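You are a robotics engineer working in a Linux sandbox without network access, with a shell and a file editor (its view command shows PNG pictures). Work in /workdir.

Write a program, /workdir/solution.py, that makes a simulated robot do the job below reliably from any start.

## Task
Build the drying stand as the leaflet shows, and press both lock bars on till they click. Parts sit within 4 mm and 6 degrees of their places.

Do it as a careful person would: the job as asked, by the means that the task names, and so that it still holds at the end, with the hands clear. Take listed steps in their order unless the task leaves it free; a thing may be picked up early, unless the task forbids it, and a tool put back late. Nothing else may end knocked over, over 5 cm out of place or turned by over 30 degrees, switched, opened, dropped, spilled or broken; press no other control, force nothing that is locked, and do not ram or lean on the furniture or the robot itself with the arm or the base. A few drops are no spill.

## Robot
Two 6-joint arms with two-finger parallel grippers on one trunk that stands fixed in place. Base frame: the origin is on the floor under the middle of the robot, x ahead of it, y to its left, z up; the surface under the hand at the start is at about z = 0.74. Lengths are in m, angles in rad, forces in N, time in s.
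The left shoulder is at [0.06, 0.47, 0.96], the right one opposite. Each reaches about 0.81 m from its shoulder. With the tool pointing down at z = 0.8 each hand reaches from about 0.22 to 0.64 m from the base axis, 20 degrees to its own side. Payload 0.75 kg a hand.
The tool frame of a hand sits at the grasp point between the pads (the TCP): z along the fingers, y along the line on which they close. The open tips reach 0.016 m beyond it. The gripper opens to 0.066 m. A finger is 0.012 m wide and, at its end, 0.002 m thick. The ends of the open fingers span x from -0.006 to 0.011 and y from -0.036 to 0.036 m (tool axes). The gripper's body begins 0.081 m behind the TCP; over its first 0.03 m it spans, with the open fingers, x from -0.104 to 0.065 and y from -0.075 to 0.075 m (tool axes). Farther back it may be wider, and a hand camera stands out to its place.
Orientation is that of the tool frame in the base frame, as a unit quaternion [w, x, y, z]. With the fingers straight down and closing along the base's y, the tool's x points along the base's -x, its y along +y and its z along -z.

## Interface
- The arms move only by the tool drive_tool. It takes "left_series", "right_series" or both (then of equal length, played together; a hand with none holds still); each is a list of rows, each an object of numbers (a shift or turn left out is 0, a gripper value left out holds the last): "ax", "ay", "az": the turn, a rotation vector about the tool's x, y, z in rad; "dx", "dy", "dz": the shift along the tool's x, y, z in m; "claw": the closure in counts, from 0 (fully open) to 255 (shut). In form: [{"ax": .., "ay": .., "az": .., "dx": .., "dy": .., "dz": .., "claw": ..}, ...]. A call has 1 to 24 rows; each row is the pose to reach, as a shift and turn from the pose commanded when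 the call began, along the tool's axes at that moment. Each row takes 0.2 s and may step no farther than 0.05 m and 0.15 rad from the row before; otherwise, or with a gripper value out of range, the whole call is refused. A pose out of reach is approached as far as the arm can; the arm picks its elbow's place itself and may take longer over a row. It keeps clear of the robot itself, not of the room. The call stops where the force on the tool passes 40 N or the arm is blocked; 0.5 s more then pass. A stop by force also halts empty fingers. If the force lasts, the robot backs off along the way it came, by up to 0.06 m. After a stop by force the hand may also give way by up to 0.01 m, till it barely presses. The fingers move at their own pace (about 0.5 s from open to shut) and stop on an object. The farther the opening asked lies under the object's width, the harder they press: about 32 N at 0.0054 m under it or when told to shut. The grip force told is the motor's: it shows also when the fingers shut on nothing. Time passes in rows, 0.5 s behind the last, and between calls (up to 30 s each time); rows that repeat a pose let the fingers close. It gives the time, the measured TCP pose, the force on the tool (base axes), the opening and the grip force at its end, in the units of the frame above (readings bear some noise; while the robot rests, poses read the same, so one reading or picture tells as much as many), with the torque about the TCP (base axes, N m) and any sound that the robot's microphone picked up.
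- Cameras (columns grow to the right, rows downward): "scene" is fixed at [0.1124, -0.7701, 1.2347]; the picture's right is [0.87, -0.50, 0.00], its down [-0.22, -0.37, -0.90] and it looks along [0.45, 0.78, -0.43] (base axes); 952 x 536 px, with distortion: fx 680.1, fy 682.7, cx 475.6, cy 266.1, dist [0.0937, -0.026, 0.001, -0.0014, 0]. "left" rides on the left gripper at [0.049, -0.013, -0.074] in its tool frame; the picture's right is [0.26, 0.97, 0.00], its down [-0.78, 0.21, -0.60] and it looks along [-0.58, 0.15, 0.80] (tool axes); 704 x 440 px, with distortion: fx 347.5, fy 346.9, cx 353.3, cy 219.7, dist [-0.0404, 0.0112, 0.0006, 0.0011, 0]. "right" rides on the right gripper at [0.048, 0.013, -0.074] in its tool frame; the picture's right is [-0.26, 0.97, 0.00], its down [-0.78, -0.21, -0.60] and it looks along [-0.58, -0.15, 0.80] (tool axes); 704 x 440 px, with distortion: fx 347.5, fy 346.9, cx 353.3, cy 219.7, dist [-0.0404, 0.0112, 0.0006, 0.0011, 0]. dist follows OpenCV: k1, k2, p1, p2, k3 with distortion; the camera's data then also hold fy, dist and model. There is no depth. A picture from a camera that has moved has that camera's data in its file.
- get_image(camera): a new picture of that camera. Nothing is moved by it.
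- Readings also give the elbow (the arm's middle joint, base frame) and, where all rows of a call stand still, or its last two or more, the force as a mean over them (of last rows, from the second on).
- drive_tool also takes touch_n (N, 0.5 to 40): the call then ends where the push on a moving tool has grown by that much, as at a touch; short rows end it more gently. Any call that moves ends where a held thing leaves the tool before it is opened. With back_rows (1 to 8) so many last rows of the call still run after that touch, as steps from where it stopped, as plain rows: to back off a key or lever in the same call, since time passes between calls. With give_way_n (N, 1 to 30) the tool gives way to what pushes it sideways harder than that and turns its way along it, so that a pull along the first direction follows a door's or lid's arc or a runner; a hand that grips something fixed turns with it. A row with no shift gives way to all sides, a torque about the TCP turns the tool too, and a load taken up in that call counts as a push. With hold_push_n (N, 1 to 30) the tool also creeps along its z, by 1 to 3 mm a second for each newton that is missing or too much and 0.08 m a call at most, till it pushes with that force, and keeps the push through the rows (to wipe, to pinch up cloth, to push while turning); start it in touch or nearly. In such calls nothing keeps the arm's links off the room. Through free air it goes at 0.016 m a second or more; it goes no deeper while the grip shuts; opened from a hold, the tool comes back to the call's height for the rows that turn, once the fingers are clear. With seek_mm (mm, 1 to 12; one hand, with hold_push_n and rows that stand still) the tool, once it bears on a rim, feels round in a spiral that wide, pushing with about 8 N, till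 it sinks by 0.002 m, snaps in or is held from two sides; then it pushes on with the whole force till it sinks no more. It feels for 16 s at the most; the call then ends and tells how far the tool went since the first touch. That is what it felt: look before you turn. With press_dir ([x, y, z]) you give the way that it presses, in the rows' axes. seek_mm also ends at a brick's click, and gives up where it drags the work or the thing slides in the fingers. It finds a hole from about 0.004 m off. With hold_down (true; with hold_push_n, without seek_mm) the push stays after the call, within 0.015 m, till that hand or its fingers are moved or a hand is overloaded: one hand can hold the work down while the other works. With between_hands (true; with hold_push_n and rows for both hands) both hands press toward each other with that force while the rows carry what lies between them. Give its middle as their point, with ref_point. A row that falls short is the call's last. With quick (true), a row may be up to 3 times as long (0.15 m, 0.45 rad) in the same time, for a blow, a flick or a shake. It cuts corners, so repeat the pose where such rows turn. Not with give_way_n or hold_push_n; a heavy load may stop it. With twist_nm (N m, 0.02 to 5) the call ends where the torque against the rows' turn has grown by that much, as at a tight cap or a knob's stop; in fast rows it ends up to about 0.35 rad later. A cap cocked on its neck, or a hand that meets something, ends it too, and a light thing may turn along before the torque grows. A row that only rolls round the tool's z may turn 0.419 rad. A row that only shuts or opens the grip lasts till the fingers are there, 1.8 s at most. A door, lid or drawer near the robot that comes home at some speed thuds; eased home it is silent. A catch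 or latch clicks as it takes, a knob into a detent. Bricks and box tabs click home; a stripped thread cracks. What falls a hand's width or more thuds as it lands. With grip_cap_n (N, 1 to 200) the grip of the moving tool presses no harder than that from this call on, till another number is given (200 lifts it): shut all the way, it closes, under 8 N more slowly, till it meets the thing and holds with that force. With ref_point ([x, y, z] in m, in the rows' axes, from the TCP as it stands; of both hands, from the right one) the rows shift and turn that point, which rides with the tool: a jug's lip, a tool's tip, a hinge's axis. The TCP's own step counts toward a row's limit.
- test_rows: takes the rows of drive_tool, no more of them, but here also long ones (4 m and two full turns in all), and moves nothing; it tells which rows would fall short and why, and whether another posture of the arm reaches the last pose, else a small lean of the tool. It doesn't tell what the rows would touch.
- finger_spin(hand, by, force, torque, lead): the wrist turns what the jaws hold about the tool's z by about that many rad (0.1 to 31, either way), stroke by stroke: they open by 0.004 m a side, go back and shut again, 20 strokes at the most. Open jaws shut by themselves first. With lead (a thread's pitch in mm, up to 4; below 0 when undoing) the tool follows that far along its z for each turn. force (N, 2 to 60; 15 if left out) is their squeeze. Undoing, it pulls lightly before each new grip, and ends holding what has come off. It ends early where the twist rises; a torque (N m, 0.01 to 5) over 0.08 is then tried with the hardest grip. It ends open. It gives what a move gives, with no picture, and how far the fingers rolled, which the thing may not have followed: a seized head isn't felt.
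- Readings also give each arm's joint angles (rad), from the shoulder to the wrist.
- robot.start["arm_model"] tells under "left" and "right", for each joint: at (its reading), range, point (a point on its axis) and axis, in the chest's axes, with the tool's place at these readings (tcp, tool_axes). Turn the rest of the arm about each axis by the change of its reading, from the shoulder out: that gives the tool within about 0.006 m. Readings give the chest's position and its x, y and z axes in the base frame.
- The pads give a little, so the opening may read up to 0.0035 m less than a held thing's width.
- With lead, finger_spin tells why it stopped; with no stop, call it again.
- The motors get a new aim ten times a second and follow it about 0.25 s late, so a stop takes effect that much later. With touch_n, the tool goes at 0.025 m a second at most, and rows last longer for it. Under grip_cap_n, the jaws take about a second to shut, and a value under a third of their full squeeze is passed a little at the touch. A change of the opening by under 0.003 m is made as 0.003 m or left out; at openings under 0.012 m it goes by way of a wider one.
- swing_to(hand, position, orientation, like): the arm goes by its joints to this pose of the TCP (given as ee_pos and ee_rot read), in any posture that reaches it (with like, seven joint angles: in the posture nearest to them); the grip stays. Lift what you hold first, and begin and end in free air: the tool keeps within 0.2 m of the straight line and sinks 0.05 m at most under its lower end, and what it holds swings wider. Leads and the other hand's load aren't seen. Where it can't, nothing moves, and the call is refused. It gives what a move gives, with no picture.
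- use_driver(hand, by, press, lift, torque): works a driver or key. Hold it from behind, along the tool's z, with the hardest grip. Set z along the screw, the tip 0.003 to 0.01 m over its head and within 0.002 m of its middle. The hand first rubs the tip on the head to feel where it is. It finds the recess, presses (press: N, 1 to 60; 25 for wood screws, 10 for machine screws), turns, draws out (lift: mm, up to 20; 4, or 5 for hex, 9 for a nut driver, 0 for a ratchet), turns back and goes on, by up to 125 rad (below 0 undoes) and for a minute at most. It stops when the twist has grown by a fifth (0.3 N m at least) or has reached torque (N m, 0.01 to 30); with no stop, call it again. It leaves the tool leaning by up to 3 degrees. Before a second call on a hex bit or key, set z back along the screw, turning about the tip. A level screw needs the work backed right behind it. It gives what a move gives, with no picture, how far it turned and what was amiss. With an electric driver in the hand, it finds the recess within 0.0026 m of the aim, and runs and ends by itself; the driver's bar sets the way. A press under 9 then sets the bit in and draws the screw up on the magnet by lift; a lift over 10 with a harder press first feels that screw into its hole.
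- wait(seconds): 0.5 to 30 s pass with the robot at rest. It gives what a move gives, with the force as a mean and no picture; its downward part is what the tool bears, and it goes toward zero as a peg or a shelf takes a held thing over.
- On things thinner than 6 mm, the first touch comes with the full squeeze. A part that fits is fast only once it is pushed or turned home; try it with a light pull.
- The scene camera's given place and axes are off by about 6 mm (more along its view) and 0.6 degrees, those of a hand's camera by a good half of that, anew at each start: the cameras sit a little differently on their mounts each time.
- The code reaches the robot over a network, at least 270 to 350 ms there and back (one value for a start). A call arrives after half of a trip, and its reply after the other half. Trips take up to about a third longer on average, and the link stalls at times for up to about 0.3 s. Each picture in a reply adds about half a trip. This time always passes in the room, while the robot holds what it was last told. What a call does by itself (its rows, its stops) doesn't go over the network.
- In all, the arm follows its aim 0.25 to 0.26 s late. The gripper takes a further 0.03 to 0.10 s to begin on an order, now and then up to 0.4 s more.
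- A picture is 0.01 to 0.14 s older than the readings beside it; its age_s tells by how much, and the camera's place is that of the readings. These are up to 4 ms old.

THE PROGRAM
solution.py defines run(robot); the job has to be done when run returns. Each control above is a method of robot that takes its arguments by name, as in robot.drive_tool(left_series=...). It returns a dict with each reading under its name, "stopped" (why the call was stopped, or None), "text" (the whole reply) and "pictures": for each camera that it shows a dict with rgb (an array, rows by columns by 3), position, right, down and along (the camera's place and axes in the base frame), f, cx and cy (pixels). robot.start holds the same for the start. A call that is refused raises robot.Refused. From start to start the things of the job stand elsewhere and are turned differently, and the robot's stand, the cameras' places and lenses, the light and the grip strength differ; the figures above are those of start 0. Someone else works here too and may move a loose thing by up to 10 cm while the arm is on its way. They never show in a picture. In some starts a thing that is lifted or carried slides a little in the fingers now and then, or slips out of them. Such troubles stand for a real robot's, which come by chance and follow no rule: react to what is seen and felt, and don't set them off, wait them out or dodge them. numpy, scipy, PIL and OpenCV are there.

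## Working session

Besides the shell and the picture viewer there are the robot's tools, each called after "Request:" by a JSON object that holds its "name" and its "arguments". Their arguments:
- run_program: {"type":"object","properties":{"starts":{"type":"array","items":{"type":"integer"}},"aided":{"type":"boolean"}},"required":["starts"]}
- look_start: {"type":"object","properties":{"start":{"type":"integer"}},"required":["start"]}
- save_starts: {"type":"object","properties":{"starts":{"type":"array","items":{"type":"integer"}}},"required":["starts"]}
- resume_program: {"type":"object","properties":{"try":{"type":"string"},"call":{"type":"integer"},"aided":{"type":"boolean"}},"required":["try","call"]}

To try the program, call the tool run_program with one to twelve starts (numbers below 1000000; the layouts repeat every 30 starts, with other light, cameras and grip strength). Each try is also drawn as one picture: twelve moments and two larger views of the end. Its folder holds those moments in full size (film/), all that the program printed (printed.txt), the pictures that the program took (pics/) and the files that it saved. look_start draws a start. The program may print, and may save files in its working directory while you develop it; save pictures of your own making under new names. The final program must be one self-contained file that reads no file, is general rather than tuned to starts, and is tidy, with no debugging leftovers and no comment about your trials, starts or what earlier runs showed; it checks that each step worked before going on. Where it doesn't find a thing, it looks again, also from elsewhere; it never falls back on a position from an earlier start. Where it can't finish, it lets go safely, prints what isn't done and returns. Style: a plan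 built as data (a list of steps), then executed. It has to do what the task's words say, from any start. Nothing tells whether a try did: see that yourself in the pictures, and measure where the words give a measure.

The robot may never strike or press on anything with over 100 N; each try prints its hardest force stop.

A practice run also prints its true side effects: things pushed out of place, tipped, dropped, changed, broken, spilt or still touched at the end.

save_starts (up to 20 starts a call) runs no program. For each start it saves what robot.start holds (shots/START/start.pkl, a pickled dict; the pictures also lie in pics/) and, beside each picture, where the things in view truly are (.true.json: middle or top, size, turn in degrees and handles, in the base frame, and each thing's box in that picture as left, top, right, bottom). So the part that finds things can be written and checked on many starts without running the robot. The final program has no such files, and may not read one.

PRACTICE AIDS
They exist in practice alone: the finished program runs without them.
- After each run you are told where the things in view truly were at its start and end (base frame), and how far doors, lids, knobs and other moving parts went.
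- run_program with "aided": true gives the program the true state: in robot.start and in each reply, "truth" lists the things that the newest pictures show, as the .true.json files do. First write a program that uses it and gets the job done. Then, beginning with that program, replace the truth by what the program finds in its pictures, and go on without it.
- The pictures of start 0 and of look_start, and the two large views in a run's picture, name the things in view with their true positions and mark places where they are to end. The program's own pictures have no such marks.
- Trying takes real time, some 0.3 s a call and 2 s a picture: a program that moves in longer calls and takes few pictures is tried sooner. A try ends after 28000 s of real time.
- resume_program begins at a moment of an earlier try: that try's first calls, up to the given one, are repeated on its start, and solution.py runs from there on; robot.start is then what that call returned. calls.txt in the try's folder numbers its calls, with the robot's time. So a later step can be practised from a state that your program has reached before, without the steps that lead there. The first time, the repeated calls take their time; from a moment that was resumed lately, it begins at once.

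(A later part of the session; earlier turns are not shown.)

```bash
cd /workdir/dev; cat src/f_world.py src/g_space.py src/h_rig.py
```

```text
# --------------------------------------------------------------------------
# The world: finding things and keeping track of them
# --------------------------------------------------------------------------

KIT = {"base": 1, "tray": 1, "upright": 2, "bar": 2, "rail": 4}
LYING = {"board": IDENTITY, "base": IDENTITY, "tray": IDENTITY, "bar": turn("z", np.pi / 2), "rail": shift(z=8 * MM),
         "upright": shift(-88 * MM, 0, UPRIGHT_THICK / 2) @ turn("y", np.pi / 2)}
BOARD_Z = TABLE_Z + BOARD[2]
WELL_SEEN, POORLY_SEEN = 0.58, 0.42


def support(sightings, thing):
    """The share of a thing's edges that were found, and how many were looked for."""
    found = np.concatenate([[], *(sighting.found for sighting in sightings if sighting.thing is thing)])
    return found.sum() / max(len(found), 1), len(found)


def flanks(sightings, thing):
    """The same for the edges across each of its two level axes, on either side of its middle."""
    found, count = np.zeros(4), np.zeros(4)
    level = np.sort(np.argsort(np.abs(thing.pose[2, :3]))[:2])
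    for sighting in sightings:
        if sighting.thing is thing:
            _, normals, motion = sighting.lay_out()
            axis = np.abs(np.einsum("ni,nij->nj", normals, motion[..., level])).argmax(1)
            beyond = (sighting.points - thing.shape.middle)[np.arange(len(axis)), level[axis]] > 0
            found += np.bincount(2 * axis + beyond, sighting.found, 4)
            count += np.bincount(2 * axis + beyond, minlength=4)
    return found / np.maximum(count, 1), count


def footprint(shape, pose, cell):
    """A shape seen from above, on a grid that is centred on the world's origin."""
    half = int(np.abs(apply(pose, shape.vertices)[:, :2]).max() / cell) + 8
    mask = np.zeros((2 * half + 1,) * 2, np.uint8)
    for solid in shape.solids:
        corners = (apply(pose, solid)[:, 1::-1] / cell + half) * 16
        cv2.fillConvexPoly(mask, cv2.convexHull(corners.round().astype(np.int32)), 1, shift=4)
    return mask


class Thing(Frame):
    def __init__(self, belief, kind):
        super().__init__(belief, IDENTITY, spread(0, 0), shape=SHAPES[kind])
        self.kind = kind
        self.found = False
        self.holder = None
        self.clicked = False

    def unsettle(self, millimetres, angle):
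        """Allows for its having slid and turned, between the fingers or on whatever it lies on."""
        if self.holder:
            into = adjoint(invert(self.local))
            self.loosen(into @ spread(millimetres * np.array([1, 0.2, 1]), angle * np.array([0.4, 2, 0.4])) @ into.T)
        else:
            rise = 0.5 if self.parent else {"board": 0.0, "rail": 0.3}.get(self.kind, 0.06)
            self.loosen(own_axes(self.pose, spread(millimetres * np.array([1, 1, rise]), angle * np.array([rise, rise, 1]))))

    def lay(self, pose, millimetres, angle):
        """Takes it to lie loose, near this pose."""
        self.parent = self.holder = None
        self.put(pose, spread(0, 0))
        self.unsettle(millimetres, angle)

    def pinch(self, arm, hold):
        """Takes it to ride in a hand, whose pads have centred and squared it."""
        offset = to_twist(invert(arm.hand.pose) @ self.pose @ hold) * [1, 0, 1, 0, 1, 0]
        self.parent, self.holder = arm.hand, arm
        self.put(arm.hand.pose @ from_twist(offset) @ invert(hold), spread(0, 0))
        self.unsettle(1.5, 1)


class World:
    def __init__(self):
        self.belief = Belief()
        self.rng = np.random.default_rng(0)
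        self.arms = {name: ArmModel(self.belief, name) for name in ("left", "right")}
        self.greys, self.lenses = {}, {}
        self.board = Thing(self.belief, "board")
        self.board.put(shift(0.47, 0, BOARD_Z))
        self.parts = [Thing(self.belief, kind) for kind, count in KIT.items() for _ in range(count)]
        self.base = self.parts[0]
        self.trunk = Frame(self.belief, IDENTITY, shape=trunk_shape())
        self.surroundings = Frame(self.belief, IDENTITY, parent=self.board, shape=surroundings_shape())
        self.cradles = Frame(self.belief, IDENTITY, parent=self.board, shape=cradles_shape())

    def known(self):
        return [thing for thing in [self.board, *self.parts] if thing.found]

    def lost(self, *kinds):
        return [thing for thing in [self.board, *self.parts] if thing.kind in kinds and not thing.found]

    def screens(self, picture):
        """All that may hide something in a picture."""
        bodies = [body for arm in self.arms.values() for body in arm.bodies if body is not picture.camera.parent]
        return [self.trunk, *bodies, *(part for part in self.parts if part.found)]

    def develop(self, arm, data):
        """Makes a Picture whose colours are balanced on the board."""
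        picture = self.lenses[arm] = Picture(data, arm.camera)
        points = apply(self.board.pose, (self.rng.random((900, 3)) - 0.5) * BOARD * [1, 1, 0])
        pixels, depth = picture.project(points)
        shown = picture.holds(pixels) & (depth > 0) & ~hidden(points, picture.camera.pose[:3, 3], self.screens(picture))
        colours = sample(picture.rgb, pixels[None])[0][shown]
        tint = colours / BOARD_TINT
        colours = colours[(np.ptp(tint, axis=1) < 0.25 * tint[:, 1]) & (tint[:, 1] > 35) & (tint[:, 1] < 150)]
        if len(colours) > 20:
            self.greys[arm] = np.quantile(colours, 0.6, axis=0)
        picture.classify(self.greys.get(arm, 80 * BOARD_TINT))
        return picture

    def sight(self, pictures, things):
        sightings = [Sighting(picture, thing, self.screens(picture)) for picture in pictures for thing in things]
        return [sighting for sighting in sightings if len(sighting) > 5]

    def aim_camera(self, arm, picture):
        """Finds how a hand's camera sits on its mount from the fingers in its picture."""
        prior = self.belief.state
        search(self.belief, self.sight([picture], arm.fingers), arm.camera.rows(arm.hand), self.rng)
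        refine(self.belief, prior, self.sight([picture], arm.fingers), (4, 2, 1.2))

    def align(self, pictures, things):
        """One update of the belief by the edges of these things."""
        belief, prior = self.belief, self.belief.state
        sightings = self.sight(pictures, things)
        for picture in pictures:
            landmarks = [each for each in sightings if each.picture is picture and not each.thing.holder]
            if len(landmarks) > 1:
                search(belief, landmarks, picture.camera.rows(max(landmarks, key=len).thing), self.rng)
        for thing in things:
            own = [sighting for sighting in sightings if sighting.thing is thing]
            if own:
                search(belief, own, thing.rows(max(own, key=len).picture.camera), self.rng)
        refine(belief, prior, sightings, (3.5, 2))
        sightings = self.sight(pictures, things)
        refine(belief, prior, sightings, (2, 1.2))
        return sightings

    def absorb(self, pictures):
        """Updates the belief by new pictures. A part that is not where it was
        believed to be is looked for nearby, and failing that counts as lost."""
        prior, things = self.belief.state, self.known()
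        sightings = self.align(pictures, things)
        doubtful = {}
        for part in self.parts:
            (share, count), (shares, counts) = support(sightings, part), flanks(sightings, part)
            if count and (share < WELL_SEEN or (shares[counts > 8] < 0.15).any()):
                doubtful[part] = share, count
        if not doubtful:
            return sightings
        self.belief.state = prior
        sightings = self.align(pictures, [thing for thing in things if thing not in doubtful])
        for part, (share, count) in doubtful.items():
            prior = self.belief.state
            part.unsettle(10, 5)
            moved = self.align(pictures, [part])
            if count > 40 and support(moved, part)[0] > max(share + 0.12, WELL_SEEN) and not self.overlaps(part):
                sightings += moved
                continue
            self.belief.state = prior
            if share > POORLY_SEEN or part.holder:
                sightings += self.align(pictures, [part])
            elif count > 60 and share < 0.25:
                part.found = False
        return sightings

    def overlaps(self, part):
        core = apply(part.pose, np.array([solid.mean(0) for solid in part.shape.solids]))
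        return any(other.shape.distance(apply(invert(other.pose), core)).min() < 0
                   for other in self.parts if other.found and other is not part and "base" not in (part.kind, other.kind))

    def colour_map(self, picture, kind, grid):
        """From above: how much each spot of a level grid looks like a lying
        thing of this kind (above zero) or unlike it (below); zero where unseen."""
        shape = SHAPES[kind]
        heights = apply(LYING[kind], shape.vertices)[:, 2]
        heights = [heights.mean()] if kind == "rail" else [heights.min(), min(heights.max(), 14 * MM)]
        looks = 1.0
        for height in heights:
            pixels, depth = picture.project(grid + height * UP)
            looks = np.minimum(looks, sample(picture.colours[shape.colour], pixels))
        if kind == "rail":
            light = sample(picture.rgb[..., 0].copy(), pixels)
            disc = cv2.getStructuringElement(cv2.MORPH_ELLIPSE, (13, 13))
            looks *= np.clip(cv2.morphologyEx(light, cv2.MORPH_TOPHAT, disc) / (light + 10) / 0.15, 0, 1)
        coarse = grid[1::3, 1::3] + heights[-1] * UP
        blocked = hidden(coarse.reshape(-1, 3), picture.camera.pose[:3, 3], self.screens(picture))
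        seen = cv2.resize(blocked.reshape(coarse.shape[:2]).astype(np.float32), grid.shape[1::-1]) == 0
        seen &= picture.holds(pixels) & (depth > 0)
        if kind == "base":
            seen &= (np.abs(apply(invert(self.board.pose), grid)[..., :2]) < BOARD[:2] / 2).all(-1)
        return ((looks - 0.4) * seen).astype(np.float32)

    def grid(self, cell, reach):
        """Level points about the board's middle."""
        xs, ys = (np.arange(-each, each, cell) for each in reach)
        return np.stack(np.broadcast_arrays(xs[:, None], ys, 0.0), -1) + self.board.pose[:3, 3]

    def fill_board(self, picture):
        """Leaves only the largest grey region in a picture's grey map, with its holes filled."""
        grid = self.grid(3 * MM, (0.33, 0.48))
        _, labels = cv2.connectedComponents((self.colour_map(picture, "board", grid) > 0.4).astype(np.uint8))
        points = grid[labels == 1 + np.bincount(labels.ravel(), minlength=2)[1:].argmax()]
        picture.colours["grey"] = np.zeros_like(picture.colours["grey"])
        if len(points):
            cv2.fillConvexPoly(picture.colours["grey"], cv2.convexHull(picture.project(points)[0].astype(np.int32)), 1)

    def candidates(self, picture, kind, level):
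        """Likely poses of a lying thing, the best first."""
        cell = {"board": 6, "rail": 2, "bar": 2}.get(kind, 3) * MM
        grid = self.grid(cell, (0.4, 0.55) if kind == "board" else (0.26, 0.42)) + level * UP
        looks = self.colour_map(picture, kind, grid)
        best, best_yaw = np.zeros_like(looks), np.zeros_like(looks)
        for yaw in degrees(np.arange(-90, 270 if kind == "upright" else 90, 2.5 if kind == "rail" else 6)):
            within = footprint(SHAPES[kind], turn("z", yaw) @ LYING[kind], cell)
            around = cv2.dilate(within, np.ones((3, 3)), iterations=4) - cv2.dilate(within, np.ones((3, 3)))
            kernel = (within / within.sum() - around / around.sum()).astype(np.float32)
            score = cv2.filter2D(looks, -1, kernel, borderType=cv2.BORDER_CONSTANT)
            best_yaw[score > best] = yaw
            best = np.maximum(best, score)
        length, width = np.ptp(apply(LYING[kind], SHAPES[kind].vertices), axis=0)[:2] / cell
        poses = []
        while best.max() > 0.15 and len(poses) < 8:
            row, column = np.unravel_index(best.argmax(), best.shape)
            yaw = float(best_yaw[row, column])
            poses.append(shift(*grid[row, column]) @ turn("z", yaw) @ LYING[kind])
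            cv2.ellipse(best, (int(column), int(row)), (int(0.6 * width), int(0.4 * length)), -yaw / DEG, 0, 360, 0, -1)
        return poses

    def confirm(self, picture, thing, pose):
        """Takes a lost thing to be near this pose if all its flanks show there."""
        prior = self.belief.state
        before = thing.pose
        thing.lay(pose, 10, 5)
        sightings = self.align([picture], [thing])
        (share, count), (shares, counts) = support(sightings, thing), flanks(sightings, thing)
        shown = counts >= 4
        enough = shown.sum() >= 3 + (thing.kind == "rail")
        thing.found = enough and share > 0.5 and count > 30 and shares[shown].min() > 0.3 and not self.overlaps(thing)
        if not thing.found:
            self.belief.state = prior
            thing.put(before)
        return thing.found

    def detect(self, picture):
        """Looks all over a picture for the things that are lost."""
        if not self.board.found:
            self.fill_board(picture)
            if not any(self.confirm(picture, self.board, pose) for pose in self.candidates(picture, "board", 0.0)[:1]):
                return
        for kind in KIT:
            for pose in self.candidates(picture, kind, 0.0) if self.lost(kind) else []:
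                if self.lost(kind):
                    self.confirm(picture, self.lost(kind)[0], pose)


# --------------------------------------------------------------------------
# Free space: clearances, routes and viewpoints
# --------------------------------------------------------------------------

PARKED = np.array([0.45, -0.25, 1.75, 0.0, 1.35, 0.45])
TRAVEL_CLEARANCE = 22 * MM
DETOURS = products(shift(z=[0, 0.05, 0.11, 0.19]), shift([0, 0.06, -0.06, 0, 0], [0, 0, 0, 0.06, -0.06]))
GAZES = turn("x", degrees(-18, -8, 6))


def separation(shape, poses, obstacle, limit=30 * MM):
    """The gap between a shape at each of some poses and an obstacle, up to a limit."""
    other, slack = obstacle.shape, shape.margin + obstacle.shape.margin
    gaps, into = np.full(len(poses), limit), invert(obstacle.pose)
    near = np.flatnonzero(other.beside(apply(into, apply(poses, shape.middle[None])[:, 0]), shape.radius + slack + limit))
    if len(near):
        relative = into @ poses[near]
        for solid, points in [(other, apply(relative, shape.probes)), (shape, apply(invert(relative), other.probes))]:
            rows, columns = np.nonzero(solid.beside(points, slack + limit))
            np.minimum.at(gaps, near[rows], solid.distance(points[rows, columns]) - slack)
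    return gaps


def joint_path(chain, start, end, stride=30 * MM):
    """Evenly spaced joint angles after the start, in steps that fit a row."""
    tools = chain.tool(np.linspace(start, end, 9))
    distance, angle = np.max([apart(*pair) for pair in zip(tools, tools[1:])], 0) * 8
    return np.linspace(start, end, int(max(distance / stride, angle / 0.11)) + 2)[1:]


class Body:
    """A shape at a given pose."""

    def __init__(self, shape, pose, kind=None):
        self.shape, self.pose, self.kind = shape, pose, kind


class Space:
    """The room that one arm has, with what it carries (a shape and its pose in the hand)."""

    def __init__(self, arm, obstacles, gap, load=None):
        self.arm, self.gap, self.load = arm, gap, load
        self.obstacles = [Body(obstacle.shape, obstacle.pose) for obstacle in obstacles]

    def gaps(self, joints, limit):
        """The gaps at each row of joint angles, for one pair of bodies after the other."""
        movers = list(zip([body.shape for body in self.arm.bodies], self.arm.poses(np.atleast_2d(joints), self.gap)))[1:]
        if self.load:
            movers.append((self.load.shape, movers[1][1] @ self.load.pose))
        for (shape, poses), obstacle in itertools.product(movers[::-1], self.obstacles):
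            yield separation(shape, poses, obstacle, limit)

    def clearance(self, joints, limit=TRAVEL_CLEARANCE):
        return np.min(list(self.gaps(joints, limit)), 0)

    def allows(self, joints, margin):
        return all((gaps >= margin).all() for gaps in self.gaps(joints, max(np.max(margin), 0.0)))

    def route(self, start, goal):
        """Joint angles along a free way, by places above both ends where needed; None without one."""
        chain = self.arm.chain
        tools = chain.tool(np.array([start, goal]))
        at_ends = self.clearance([start, goal]) - 3 * MM

        def free_leg(first, last):
            leg = joint_path(chain, first, last)
            away = np.linalg.norm(chain.tool(leg)[:, None, :3, 3] - tools[:, :3, 3], axis=2)
            return self.allows(leg, np.minimum((at_ends + 0.1 * away).min(1), TRAVEL_CLEARANCE))

        def exits(joints, tool):
            vias, strain = chain.solve(products(DETOURS, tool, shift(z=[0, -50 * MM])))
            vias = vias[np.isfinite(strain) & (np.abs(vias - joints).max(1) < 1.2)]
            return [joints, *(via for via in [*vias[1:], PARKED] if free_leg(joints, via))]

        if free_leg(start, goal):
            return joint_path(chain, start, goal)
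        ways = [np.array([start, *vias, goal]) for vias in itertools.product(exits(start, tools[0]), exits(goal, tools[1]))]
        ways.sort(key=lambda way: np.linalg.norm(np.diff(way, axis=0)[:, :3], axis=1).sum())
        for way in ways[:20] + ways[20::1 + len(ways) // 150] + [np.array([start, PARKED, PARKED, goal])]:
            if all(free_leg(way[leg], way[leg + 1]) for leg in (1, 0, 2)):
                return np.concatenate([joint_path(chain, *leg) for leg in zip(way, way[1:])])
        return None


def viewpoints(arm, target, distances, elevations):
    """Joint angles at which the hand's camera faces a point, and their strain."""
    cameras = products(shift(*target), turn("z", degrees(np.arange(0, 360, 20))), turn("y", np.pi / 2 + degrees(elevations)),
                       shift(z=-np.array(distances)), turn("z", degrees(np.arange(0, 360, 30))), GAZES)
    joints, strain = arm.solve(cameras @ invert(arm.camera.local))
    return joints[strain < 1.5], strain[strain < 1.5]


# --------------------------------------------------------------------------
# Driving the robot
# --------------------------------------------------------------------------

# How far a joint gives per N m, and how far its friction lets it trail its aim.
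SOFTNESS = np.array([0.0014, 0.0014, 0.00105, 0.005, 0.005, 0.01])
PLAY = np.array([0.0025, 0.0052, 0.0065, 0.003, 0.003, 0.003])
PLAY_PER_LOAD = np.array([0, 0.0006, 0, 0, 0, 0])
ROWS_PER_CALL = 24


class Trouble(Exception):
    """A step did not go as it should; it may be tried again."""


def quaternion(pose):
    x, y, z, w = Rotation.from_matrix(pose[:3, :3]).as_quat()
    return [float(value) for value in (w, x, y, z)]


class Rig:
    """The robot's controls, in terms of the world's true poses."""

    def __init__(self, robot, world):
        self.robot, self.world = robot, world
        self.aims = {}
        self.reply = None
        self.clicks = 0
        self.take(robot.start)

    def take(self, reply):
        self.reply = reply
        self.clicks += reply.get("text", "").lower().count("click")
        for name, arm in self.world.arms.items():
            joints = np.delete(np.array(reply[name + "_joint angles"], float), 2)
            slopes = arm.chain.jacobian(joints)[:3]
            miss = reply[name + "_ee_pos"] - arm.chain.tool(joints)[:3, 3]
            arm.set_joints(joints + slopes.T @ np.linalg.solve(slopes @ slopes.T + 0.02 * np.eye(3), miss))
            arm.set_gap(reply[name + "_finger_gap"])

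    def force(self, arm):
        return np.array(self.reply[arm.name + "_force"])

    def photograph(self, arm):
        arm.hand.loosen(spread(0.1, 0.06))
        return self.world.develop(arm, self.robot.get_image(camera=arm.name)["pictures"][arm.name])

    @staticmethod
    def aim_for(arm, joints, lean=0.0, push=np.zeros(3)):
        """The pose to command so that the soft joints come to rest at these angles."""
        load = arm.chain.load(joints)
        torque = arm.chain.jacobian(joints)[:3].T @ push
        lean = np.clip(lean + torque / 0.3, -1, 1)
        return arm.chain.tool(joints + SOFTNESS * (torque - load) + (PLAY + PLAY_PER_LOAD * np.abs(load)) * lean)

    def anchor(self, arm):
        """Makes the commanded pose known exactly, by swinging to where the arm is."""
        aim = self.aim_for(arm, arm.joints)
        try:
            self.take(self.robot.swing_to(hand=arm.name, position=aim[:3, 3].tolist(), orientation=quaternion(aim),
                                          like=np.insert(arm.joints, 2, 0).tolist()))
            self.aims[arm] = aim
        except self.robot.Refused:
            self.aims.setdefault(arm, aim)

    def send(self, arm, aims, gap=None, **options):
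        """Commands poses, one a row. Gives the reason if the robot stopped."""
        poses = [self.aims[arm]]
        for aim in aims:
            distance, angle = apart(poses[-1], aim)
            count = int(max(distance / 0.045, angle / 0.125)) + 1
            poses += [between(poses[-1], aim, share) for share in np.arange(1, count + 1) / count]
        claw = {} if gap is None else {"claw": int(round(255 * (1 - np.clip(gap / WIDEST_GAP, 0, 1))))}
        for first in range(1, len(poses), ROWS_PER_CALL):
            batch, into = poses[first:first + ROWS_PER_CALL], invert(self.aims[arm])
            rows = [dict(zip(("dx", "dy", "dz", "ax", "ay", "az"), to_twist(into @ pose).tolist()), **claw) for pose in batch]
            self.take(self.robot.drive_tool(**{arm.name + "_series": rows}, **options))
            self.aims[arm] = batch[-1]
            reason = self.reply["stopped"]
            if reason:
                self.aims[arm] = arm.chain.tool(arm.joints)
                self.anchor(arm)
                return reason
        return None

    def follow(self, arm, path, gap=None, push=np.zeros(3)):
        """Moves along joint angles, leading each joint by its friction. It ends
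        pushing with the given force or, without one, with the joints at ease."""
        aims, lean = [], np.zeros(6)
        for previous, joints in zip([arm.joints, *path], path):
            lean = np.clip(lean + (joints - previous) / 0.001, -1, 1)
            aims.append(self.aim_for(arm, joints, lean))
        return self.send(arm, aims + [aims[-1], self.aim_for(arm, path[-1], 0.0, push)], gap)

    def glide(self, arm, pose, stride=8 * MM, gap=None, push=np.zeros(3)):
        """Moves the hand straight to a pose."""
        start = arm.hand.pose
        distance, angle = apart(start, pose)
        count = int(max(distance / stride, angle / 0.06)) + 1
        path, _ = arm.solve(np.array([between(start, pose, share) for share in np.arange(1, count + 1) / count]))
        return self.follow(arm, np.unwrap([arm.joints, *path], axis=0)[1:], gap, push)

    def grip(self, arm, gap):
        """Opens or shuts the fingers, and waits till they stand."""
        for _ in range(3):
            self.send(arm, [self.aims[arm]] * 2, gap)
            if abs(arm.gap - gap) < 2 * MM or (gap < arm.gap and self.reply[arm.name + "_finger_force"] > 15):
                break
```

```bash
cd /workdir/dev; cat src/i_plan.py
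```

```text
# --------------------------------------------------------------------------
# Planning: which hand takes which part how, and where the base should stand
# --------------------------------------------------------------------------

HALF_TURNS = turn("z", degrees(0, 180))
APPROACH = 70 * MM
LAST_STRETCH = 5 * MM
HOVER = 30 * MM
WORST_COST = 15.0
RELAY_COST = 2.5


class Grip:
    """The ways to pinch one kind of part: poses of the hand in the part's axes.

    Lengths are given in mm and angles in degrees, for the part as it lies.
    Twins are the turns that leave the part looking the same.
    """

    def __init__(self, kind, width, opening, height, places, yaws, tilts, twins=HALF_TURNS):
        self.width, self.opening, self.twins = width * MM, opening * MM, twins
        tips = products(shift(np.array(places) * MM, 0, height * MM), turn("z", degrees(yaws)),
                        shift(z=5 * MM * np.abs(np.sin(degrees(tilts)))) @ turn("y", degrees(tilts)))
        self.hands = invert(LYING[kind]) @ tips @ DOWN @ invert(TIP)
        self.costs = np.abs(tips[:, 0, 3] - places[0] * MM) / (100 * MM)

    def around(self, poses):
        """Poses of the hand, by pose of the part, twin and pinch."""
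        return np.reshape(poses, (-1, 1, 1, 4, 4)) @ (self.twins[:, None] @ self.hands)


GRIPS = {
    "base": Grip("base", 14, 21.5, 12, [113.3], [90, -90], [-35, -18, 0, 18, 35]),
    "tray": Grip("tray", 10, 26, 9, [0], [0], [-35, -25, -12, 0, 12, 25, 35]),
    "upright": Grip("upright", 44, 56, 2, [-3], [0, 180], [-35, -27, -15, 0, 15, 30]),
    "rail": Grip("rail", 10, 20, 3, [0, 30, -30, 60, -60], [0], [-35, -20, 0, 20, 35],
                 products(HALF_TURNS, turn("x", degrees(0, 10, -10, 20, -20, 32, -32, 44, -44)))),
    "bar": Grip("bar", 16, 26, 2, [0, 20, -20], [0], [-38, -28, -15, 0, 15, 28, 38]),
}

# The parts' places in the base's axes, and how far above them the parts first meet the stand.
SLOT_FLOOR = BASE[2] - SLOT_DEPTH
SLOTS = shift([SLOT_X, -SLOT_X], 0, SLOT_FLOOR)
SEATS = {"tray": shift(z=[BASE[2] - RECESS_DEPTH]), "upright": SLOTS,
         "rail": shift(0, NOTCH_Y, SLOT_FLOOR + NOTCH_Z + RAIL_RADIUS), "bar": SLOTS @ shift(z=UPRIGHT_TOP)}
ENTRY = {"tray": RECESS_DEPTH, "upright": SLOT_DEPTH, "rail": UPRIGHT_TOP - NOTCH_Z, "bar": PEG_HEIGHT}
# The points of each part that have to find their way in.
LEADS = {"tray": lift(rectangle(*TRAY[:2]), 0), "upright": lift(rectangle(UPRIGHT_THICK, STEM_WIDTH), 0),
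         "rail": lift(rectangle(2 * SLOT_X, 0), 0), "bar": lift(rectangle(0, 64 * MM), 0)}

Transfer = collections.namedtuple("Transfer", "cost arm part pinch goal")
IMPOSSIBLE = Transfer(np.inf, None, None, None, None)


def reach(arm, hands, rise=50 * MM):
    """How awkward it is for an arm to have its hand at and above these poses."""
    (joints, strain), (raised, raised_strain) = arm.solve(hands), arm.solve(shift(z=rise) @ hands)
    lean = np.arccos(np.clip(-hands[..., 2, 2], -1, 1))
    cost = np.maximum(strain, 0.5 * raised_strain) + 0.5 * lean ** 2 + 2 * hands[..., 2, 1] ** 2 - 0.15 * hands[..., 2, 0]
    return np.where((lean < 95 * DEG) & (np.abs(raised - joints).max(-1) < 0.6), cost, np.inf)


def slide_path(start, goal, lead):
    """Poses from start to goal on the level; lead tells by how much the turn is ahead of the shift."""
    shares = np.linspace(0, 1, 21)
    turned, shifted = (np.clip((shares - max(delay, 0)) / (1 - abs(delay)), 0, 1) for delay in (-lead, lead))
    poses = turn("z", turned * wrap(heading(goal) - heading(start))) @ start
    poses[:, :3, 3] = start[:3, 3] + np.outer(shifted, goal[:3, 3] - start[:3, 3])
    return poses


class Planner:
    """Plans for the parts as they lie or, in a rehearsal, for stand-ins of them."""

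    def __init__(self, world, stand_ins=None):
        self.world, self.stand_ins = world, stand_ins
        self.arms = list(world.arms.values())

    def parts(self, *without):
        parts = self.stand_ins or [part for part in self.world.parts if part.found and not part.holder]
        return [part for part in parts if part not in without]

    def scenery(self, *without):
        world = self.world
        return [world.trunk, world.surroundings, world.board, *self.parts(*without)]

    def viewpoint(self, arm, points, distances, elevations, bodies=(), shunned=()):
        """The cost and the joint angles of the best view of some points for a
        hand's camera, past these bodies and away from the shunned places."""
        joints, costs = viewpoints(arm, points.mean(0), distances, elevations)
        hand, here, lens = arm.hand.pose, arm.camera.pose, self.world.lenses[arm]
        cameras = arm.poses(joints, arm.gap)[2] @ arm.camera.local
        fingers = [Body(finger.shape, hand @ shift(y=sign * WIDEST_GAP / 2)) for finger, sign in zip(arm.fingers, (1, -1))]
        seen = apply(here @ invert(cameras), points).reshape(-1, 3)
        shown = (lens.holds(lens.project(seen)[0], 25) & ~hidden(seen, here[:3, 3], fingers)).reshape(-1, len(points))
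        eyes = cameras[:, :3, 3]
        costs = costs + 0.15 * np.linalg.norm(joints - arm.joints, axis=1) + 4 * np.linalg.norm(eyes - points.mean(0), axis=1)
        for place in shunned:
            costs += np.interp(np.linalg.norm(eyes - place, axis=1), [0.05, 0.15], [2, 0])
        chosen = np.argsort(costs - 6 * shown.mean(1))[:800]
        space = Space(arm, [*self.scenery(), *bodies], WIDEST_GAP)
        chosen = chosen[space.clearance(joints[chosen], 30 * MM) >= 30 * MM][:60]
        views = [(costs[index] - 6 * (shown[index] & ~hidden(points, eyes[index], space.obstacles)).mean(), joints[index])
                 for index in chosen]
        return min(views, key=lambda view: view[0], default=(np.inf, None))

    @staticmethod
    def approachable(arm, kind, hands, costs, obstacles, short=0.0, enough=40):
        """The costs, made infinite but for the cheapest poses that the open hand can get to, or that far short of."""
        flat, poses = costs.ravel(), hands.reshape(-1, 4, 4)
        order, free = np.argsort(flat)[:np.isfinite(flat).sum()], np.full(flat.shape, np.inf)
        space = Space(arm, obstacles, GRIPS[kind].opening)
        while len(order) and np.isfinite(free).sum() < enough:
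            chosen, order = order[:150], order[150:]
            for back, margin in [(short, 0.5 * MM), (APPROACH / 2, 4 * MM), (APPROACH, 5 * MM)]:
                joints, strain = arm.solve(poses[chosen] @ shift(z=-back))
                chosen = chosen[np.isfinite(strain) & (space.clearance(joints, margin) >= margin)]
            free[chosen] = flat[chosen]
        return free.reshape(costs.shape)

    def picks(self, arm, part):
        """The cost of picking a part up, by twin and pinch."""
        hands = GRIPS[part.kind].around(part.pose)[0]
        costs = reach(arm, hands) + GRIPS[part.kind].costs
        return self.approachable(arm, part.kind, hands, costs, self.scenery(part), LAST_STRETCH)

    def places(self, arm, kind, goals, obstacles, extra=0.0):
        """The cost of putting a part down, by goal, twin and pinch."""
        hands = GRIPS[kind].around(goals)
        return self.approachable(arm, kind, hands, reach(arm, hands) + extra, obstacles)

    def transfers(self, parts, targets):
        """For each target (goals, their costs and further obstacles) the best
        way to bring one of the parts to one of its goals."""
        kind, best = parts[0].kind, [IMPOSSIBLE] * len(targets)
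        for arm in self.arms:
            picks = np.array([self.picks(arm, part) for part in parts])
            for index, (goals, goal_costs, obstacles) in enumerate(targets):
                totals = self.places(arm, kind, goals, self.scenery(*parts) + obstacles,
                                     picks.min((0, 1)) + np.reshape(goal_costs, (-1, 1, 1)))
                if totals.min(initial=np.inf) < best[index].cost:
                    goal, _, pinch = np.unravel_index(totals.argmin(), totals.shape)
                    part, twin = np.unravel_index(picks[..., pinch].argmin(), picks.shape[:2])
                    hold = GRIPS[kind].twins[twin] @ GRIPS[kind].hands[pinch]
                    best[index] = Transfer(totals.min(), arm, parts[part], hold, goals[goal])
        return best

    def spots(self, part, others, spacing, room, turns=360):
        """Poses at which a part could lie on the board with some room around it, and the room there."""
        xs, ys = (np.arange(-size / 2, size / 2, spacing) for size in BOARD[:2])
        poses = products(shift(xs), shift(y=ys), turn("z", degrees(np.arange(0, turns, 15))), LYING[part.kind])
        poses = poses[(np.abs(apply(poses, part.shape.vertices)[..., :2]) < BOARD[:2] / 2).all((1, 2))]
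        poses, rooms = self.world.board.pose @ poses, np.full(len(poses), np.inf)
        for other in [self.world.cradles, *others]:
            rooms = np.minimum(rooms, separation(part.shape, poses, other))
            poses, rooms = poses[rooms > room], rooms[rooms > room]
        return poses, rooms

    def relay(self, part, goal):
        """The best way to lay a part down where a new pinch can bring it to a goal."""
        spots, rooms = self.spots(part, self.parts(part), 25 * MM, 12 * MM, 360 if part.kind == "upright" else 180)
        if part.kind == "rail":
            spots, rooms = (array[::1 + len(array) // 100] for array in (spots, rooms))
        onward, obstacles = np.full(len(spots), np.inf), self.scenery(part)
        hands = GRIPS[part.kind].around(spots)
        for arm in self.arms:
            totals = reach(arm, hands) + self.places(arm, part.kind, goal, obstacles)[0].min(0)
            totals[totals > totals.min((1, 2), keepdims=True)] = np.inf
            onward = np.minimum(onward, self.approachable(arm, part.kind, hands, totals, obstacles, enough=600).min((1, 2)))
        costs = onward + np.interp(rooms, [12 * MM, 30 * MM], [0.6, 0]) + RELAY_COST / 2
        return self.transfers([part], [(spots[costs < np.inf], costs[costs < np.inf], [])])[0]

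    def next_move(self, parts, goals):
        """The next move toward filling the goals with the parts, and which goal it fills (None for a relay).
        The goal that would be the hardest to fill last is taken first."""
        rest = [[Body(parts[0].shape, other) for other in goals if other is not goal] for goal in goals]
        moves = self.transfers(parts, [(goal[None], 0.0, bodies) for goal, bodies in zip(goals * 2, [[]] * len(goals) + rest)])
        index = int(np.minimum([move.cost for move in moves], WORST_COST).reshape(2, -1).sum(0).argmax())
        if moves[index].cost > RELAY_COST:
            if min(move.cost for move in moves) > RELAY_COST and parts[0].kind == "upright":
                index = int(np.argmax([min(self.places(arm, "upright", goal, self.scenery(*parts) + bodies).min() for arm in self.arms)
                                       for goal, bodies in zip(goals, rest)]))
            relay = min((self.relay(part, goals[index]) for part in parts[:2]), key=lambda move: move.cost)
            if relay.cost < moves[index].cost:
                return relay, None
        return moves[index], index

    def rehearse(self, base, kind):
        """The cost of fitting the parts of one kind with the base at a pose and all earlier kinds fitted."""
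        earlier = list(SEATS)[:list(SEATS).index(kind)]
        stand_ins = [Body(part.shape, part.pose, part.kind) for part in self.parts() if part.kind not in ["base", *earlier]]
        loose, goals = [part for part in stand_ins if part.kind == kind], list(base @ SEATS[kind])
        stand_ins += [Body(SHAPES["base"], base), *(Body(SHAPES[each], base @ seat) for each in earlier for seat in SEATS[each])]
        planner, total = Planner(self.world, stand_ins), 0.0
        for _ in range(2 * len(loose)):
            move, index = planner.next_move(loose, goals) if loose else (IMPOSSIBLE, None)
            if move.cost == np.inf:
                break
            total, move.part.pose = total + move.cost, move.goal
            if index is not None:
                loose.remove(move.part)
                del goals[index]
        return total + WORST_COST * len(loose)

    def estimate(self, bases, kind):
        """The same by reach alone, for many poses of the base."""
        parts, grip = [part.pose for part in self.parts() if part.kind == kind], GRIPS[kind]
        if not parts:
            return 0.0
        table = WORST_COST
        for arm in self.arms:
            picks = reach(arm, grip.around(parts)).min(1)[:, None, None] + grip.costs
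            places = np.array([reach(arm, grip.around(bases @ seat)).min(1) for seat in SEATS[kind]])
            relayed = places.min(-1) + np.minimum(picks.min(-1), 2 * RELAY_COST) + RELAY_COST
            table = np.minimum(table, np.minimum((places + picks).min(-1), relayed))
        return np.min([table[range(len(parts)), order].sum(0)
                       for order in itertools.permutations(range(len(SEATS[kind])), len(parts))], 0)

    def slide(self, goal, fitted):
        """The best way to draw the base to a pose, with the base's path as the move's goal."""
        base, grip, options = self.world.base, GRIPS["base"], []
        for twin, lead in itertools.product(grip.twins, (0, 0.25, -0.25, 0.5, -0.5)):
            path = slide_path(base.pose, goal @ twin, lead)
            rooms = np.min([separation(base.shape, path, other) for other in [self.world.cradles, *self.parts(*fitted)]], 0)
            if rooms.min() < min(5 * MM, rooms[0] - 0.5 * MM):
                continue
            hands = grip.around(path).reshape(len(path), -1, 4, 4)
            for arm in self.arms:
                joints = arm.solve(hands)[0]
                costs = reach(arm, hands).max(0) + 0.3 * apart(path[0], path[-1])[1] + 0.3 * abs(lead)
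                for index in np.flatnonzero(np.isfinite(costs) & (np.abs(np.diff(joints, axis=0)).max((0, 2)) < 1)):
                    options.append((Transfer(costs[index], arm, base, invert(path[0]) @ hands[0, index], path), joints[:, index]))
        for move, joints in sorted(options, key=lambda option: option[0].cost):
            if Space(move.arm, self.scenery(*fitted), grip.opening).allows(joints, 3 * MM):
                return move
        return IMPOSSIBLE

    def base_move(self, kinds):
        """A slide of the base that makes fitting these kinds of parts easier by more than it costs, or None."""
        base, best = self.world.base, None
        fitted = [part for part in self.parts() if base in (part, part.parent)]
        bound = sum(self.rehearse(base.pose, kind) for kind in kinds) - RELAY_COST
        spots, rooms = self.spots(base, self.parts(*fitted), 15 * MM, 8 * MM, turns=180)
        cramp, corners = np.interp(rooms, [8 * MM, 20 * MM], [1, 0]), apply(spots, base.shape.vertices)
        estimates = {kind: self.estimate(spots, kind) + np.zeros(len(spots)) for kind in kinds}
        hopes = sum(estimates.values()) + cramp
        for tried in range(30):
            if hopes.min(initial=np.inf) + 0.4 * tried >= bound:
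                break
            index = hopes.argmin()
            move = self.slide(spots[index], fitted)
            total = hopes[index] + move.cost
            for kind in sorted(kinds, key=["tray", "bar", "upright", "rail"].index):
                if total < bound:
                    total += self.rehearse(spots[index], kind) - estimates[kind][index]
            if total < bound:
                best, bound = move._replace(cost=total), total
            hopes[np.linalg.norm(corners - corners[index], axis=2).max(1) < 25 * MM] = np.inf
        return best
```

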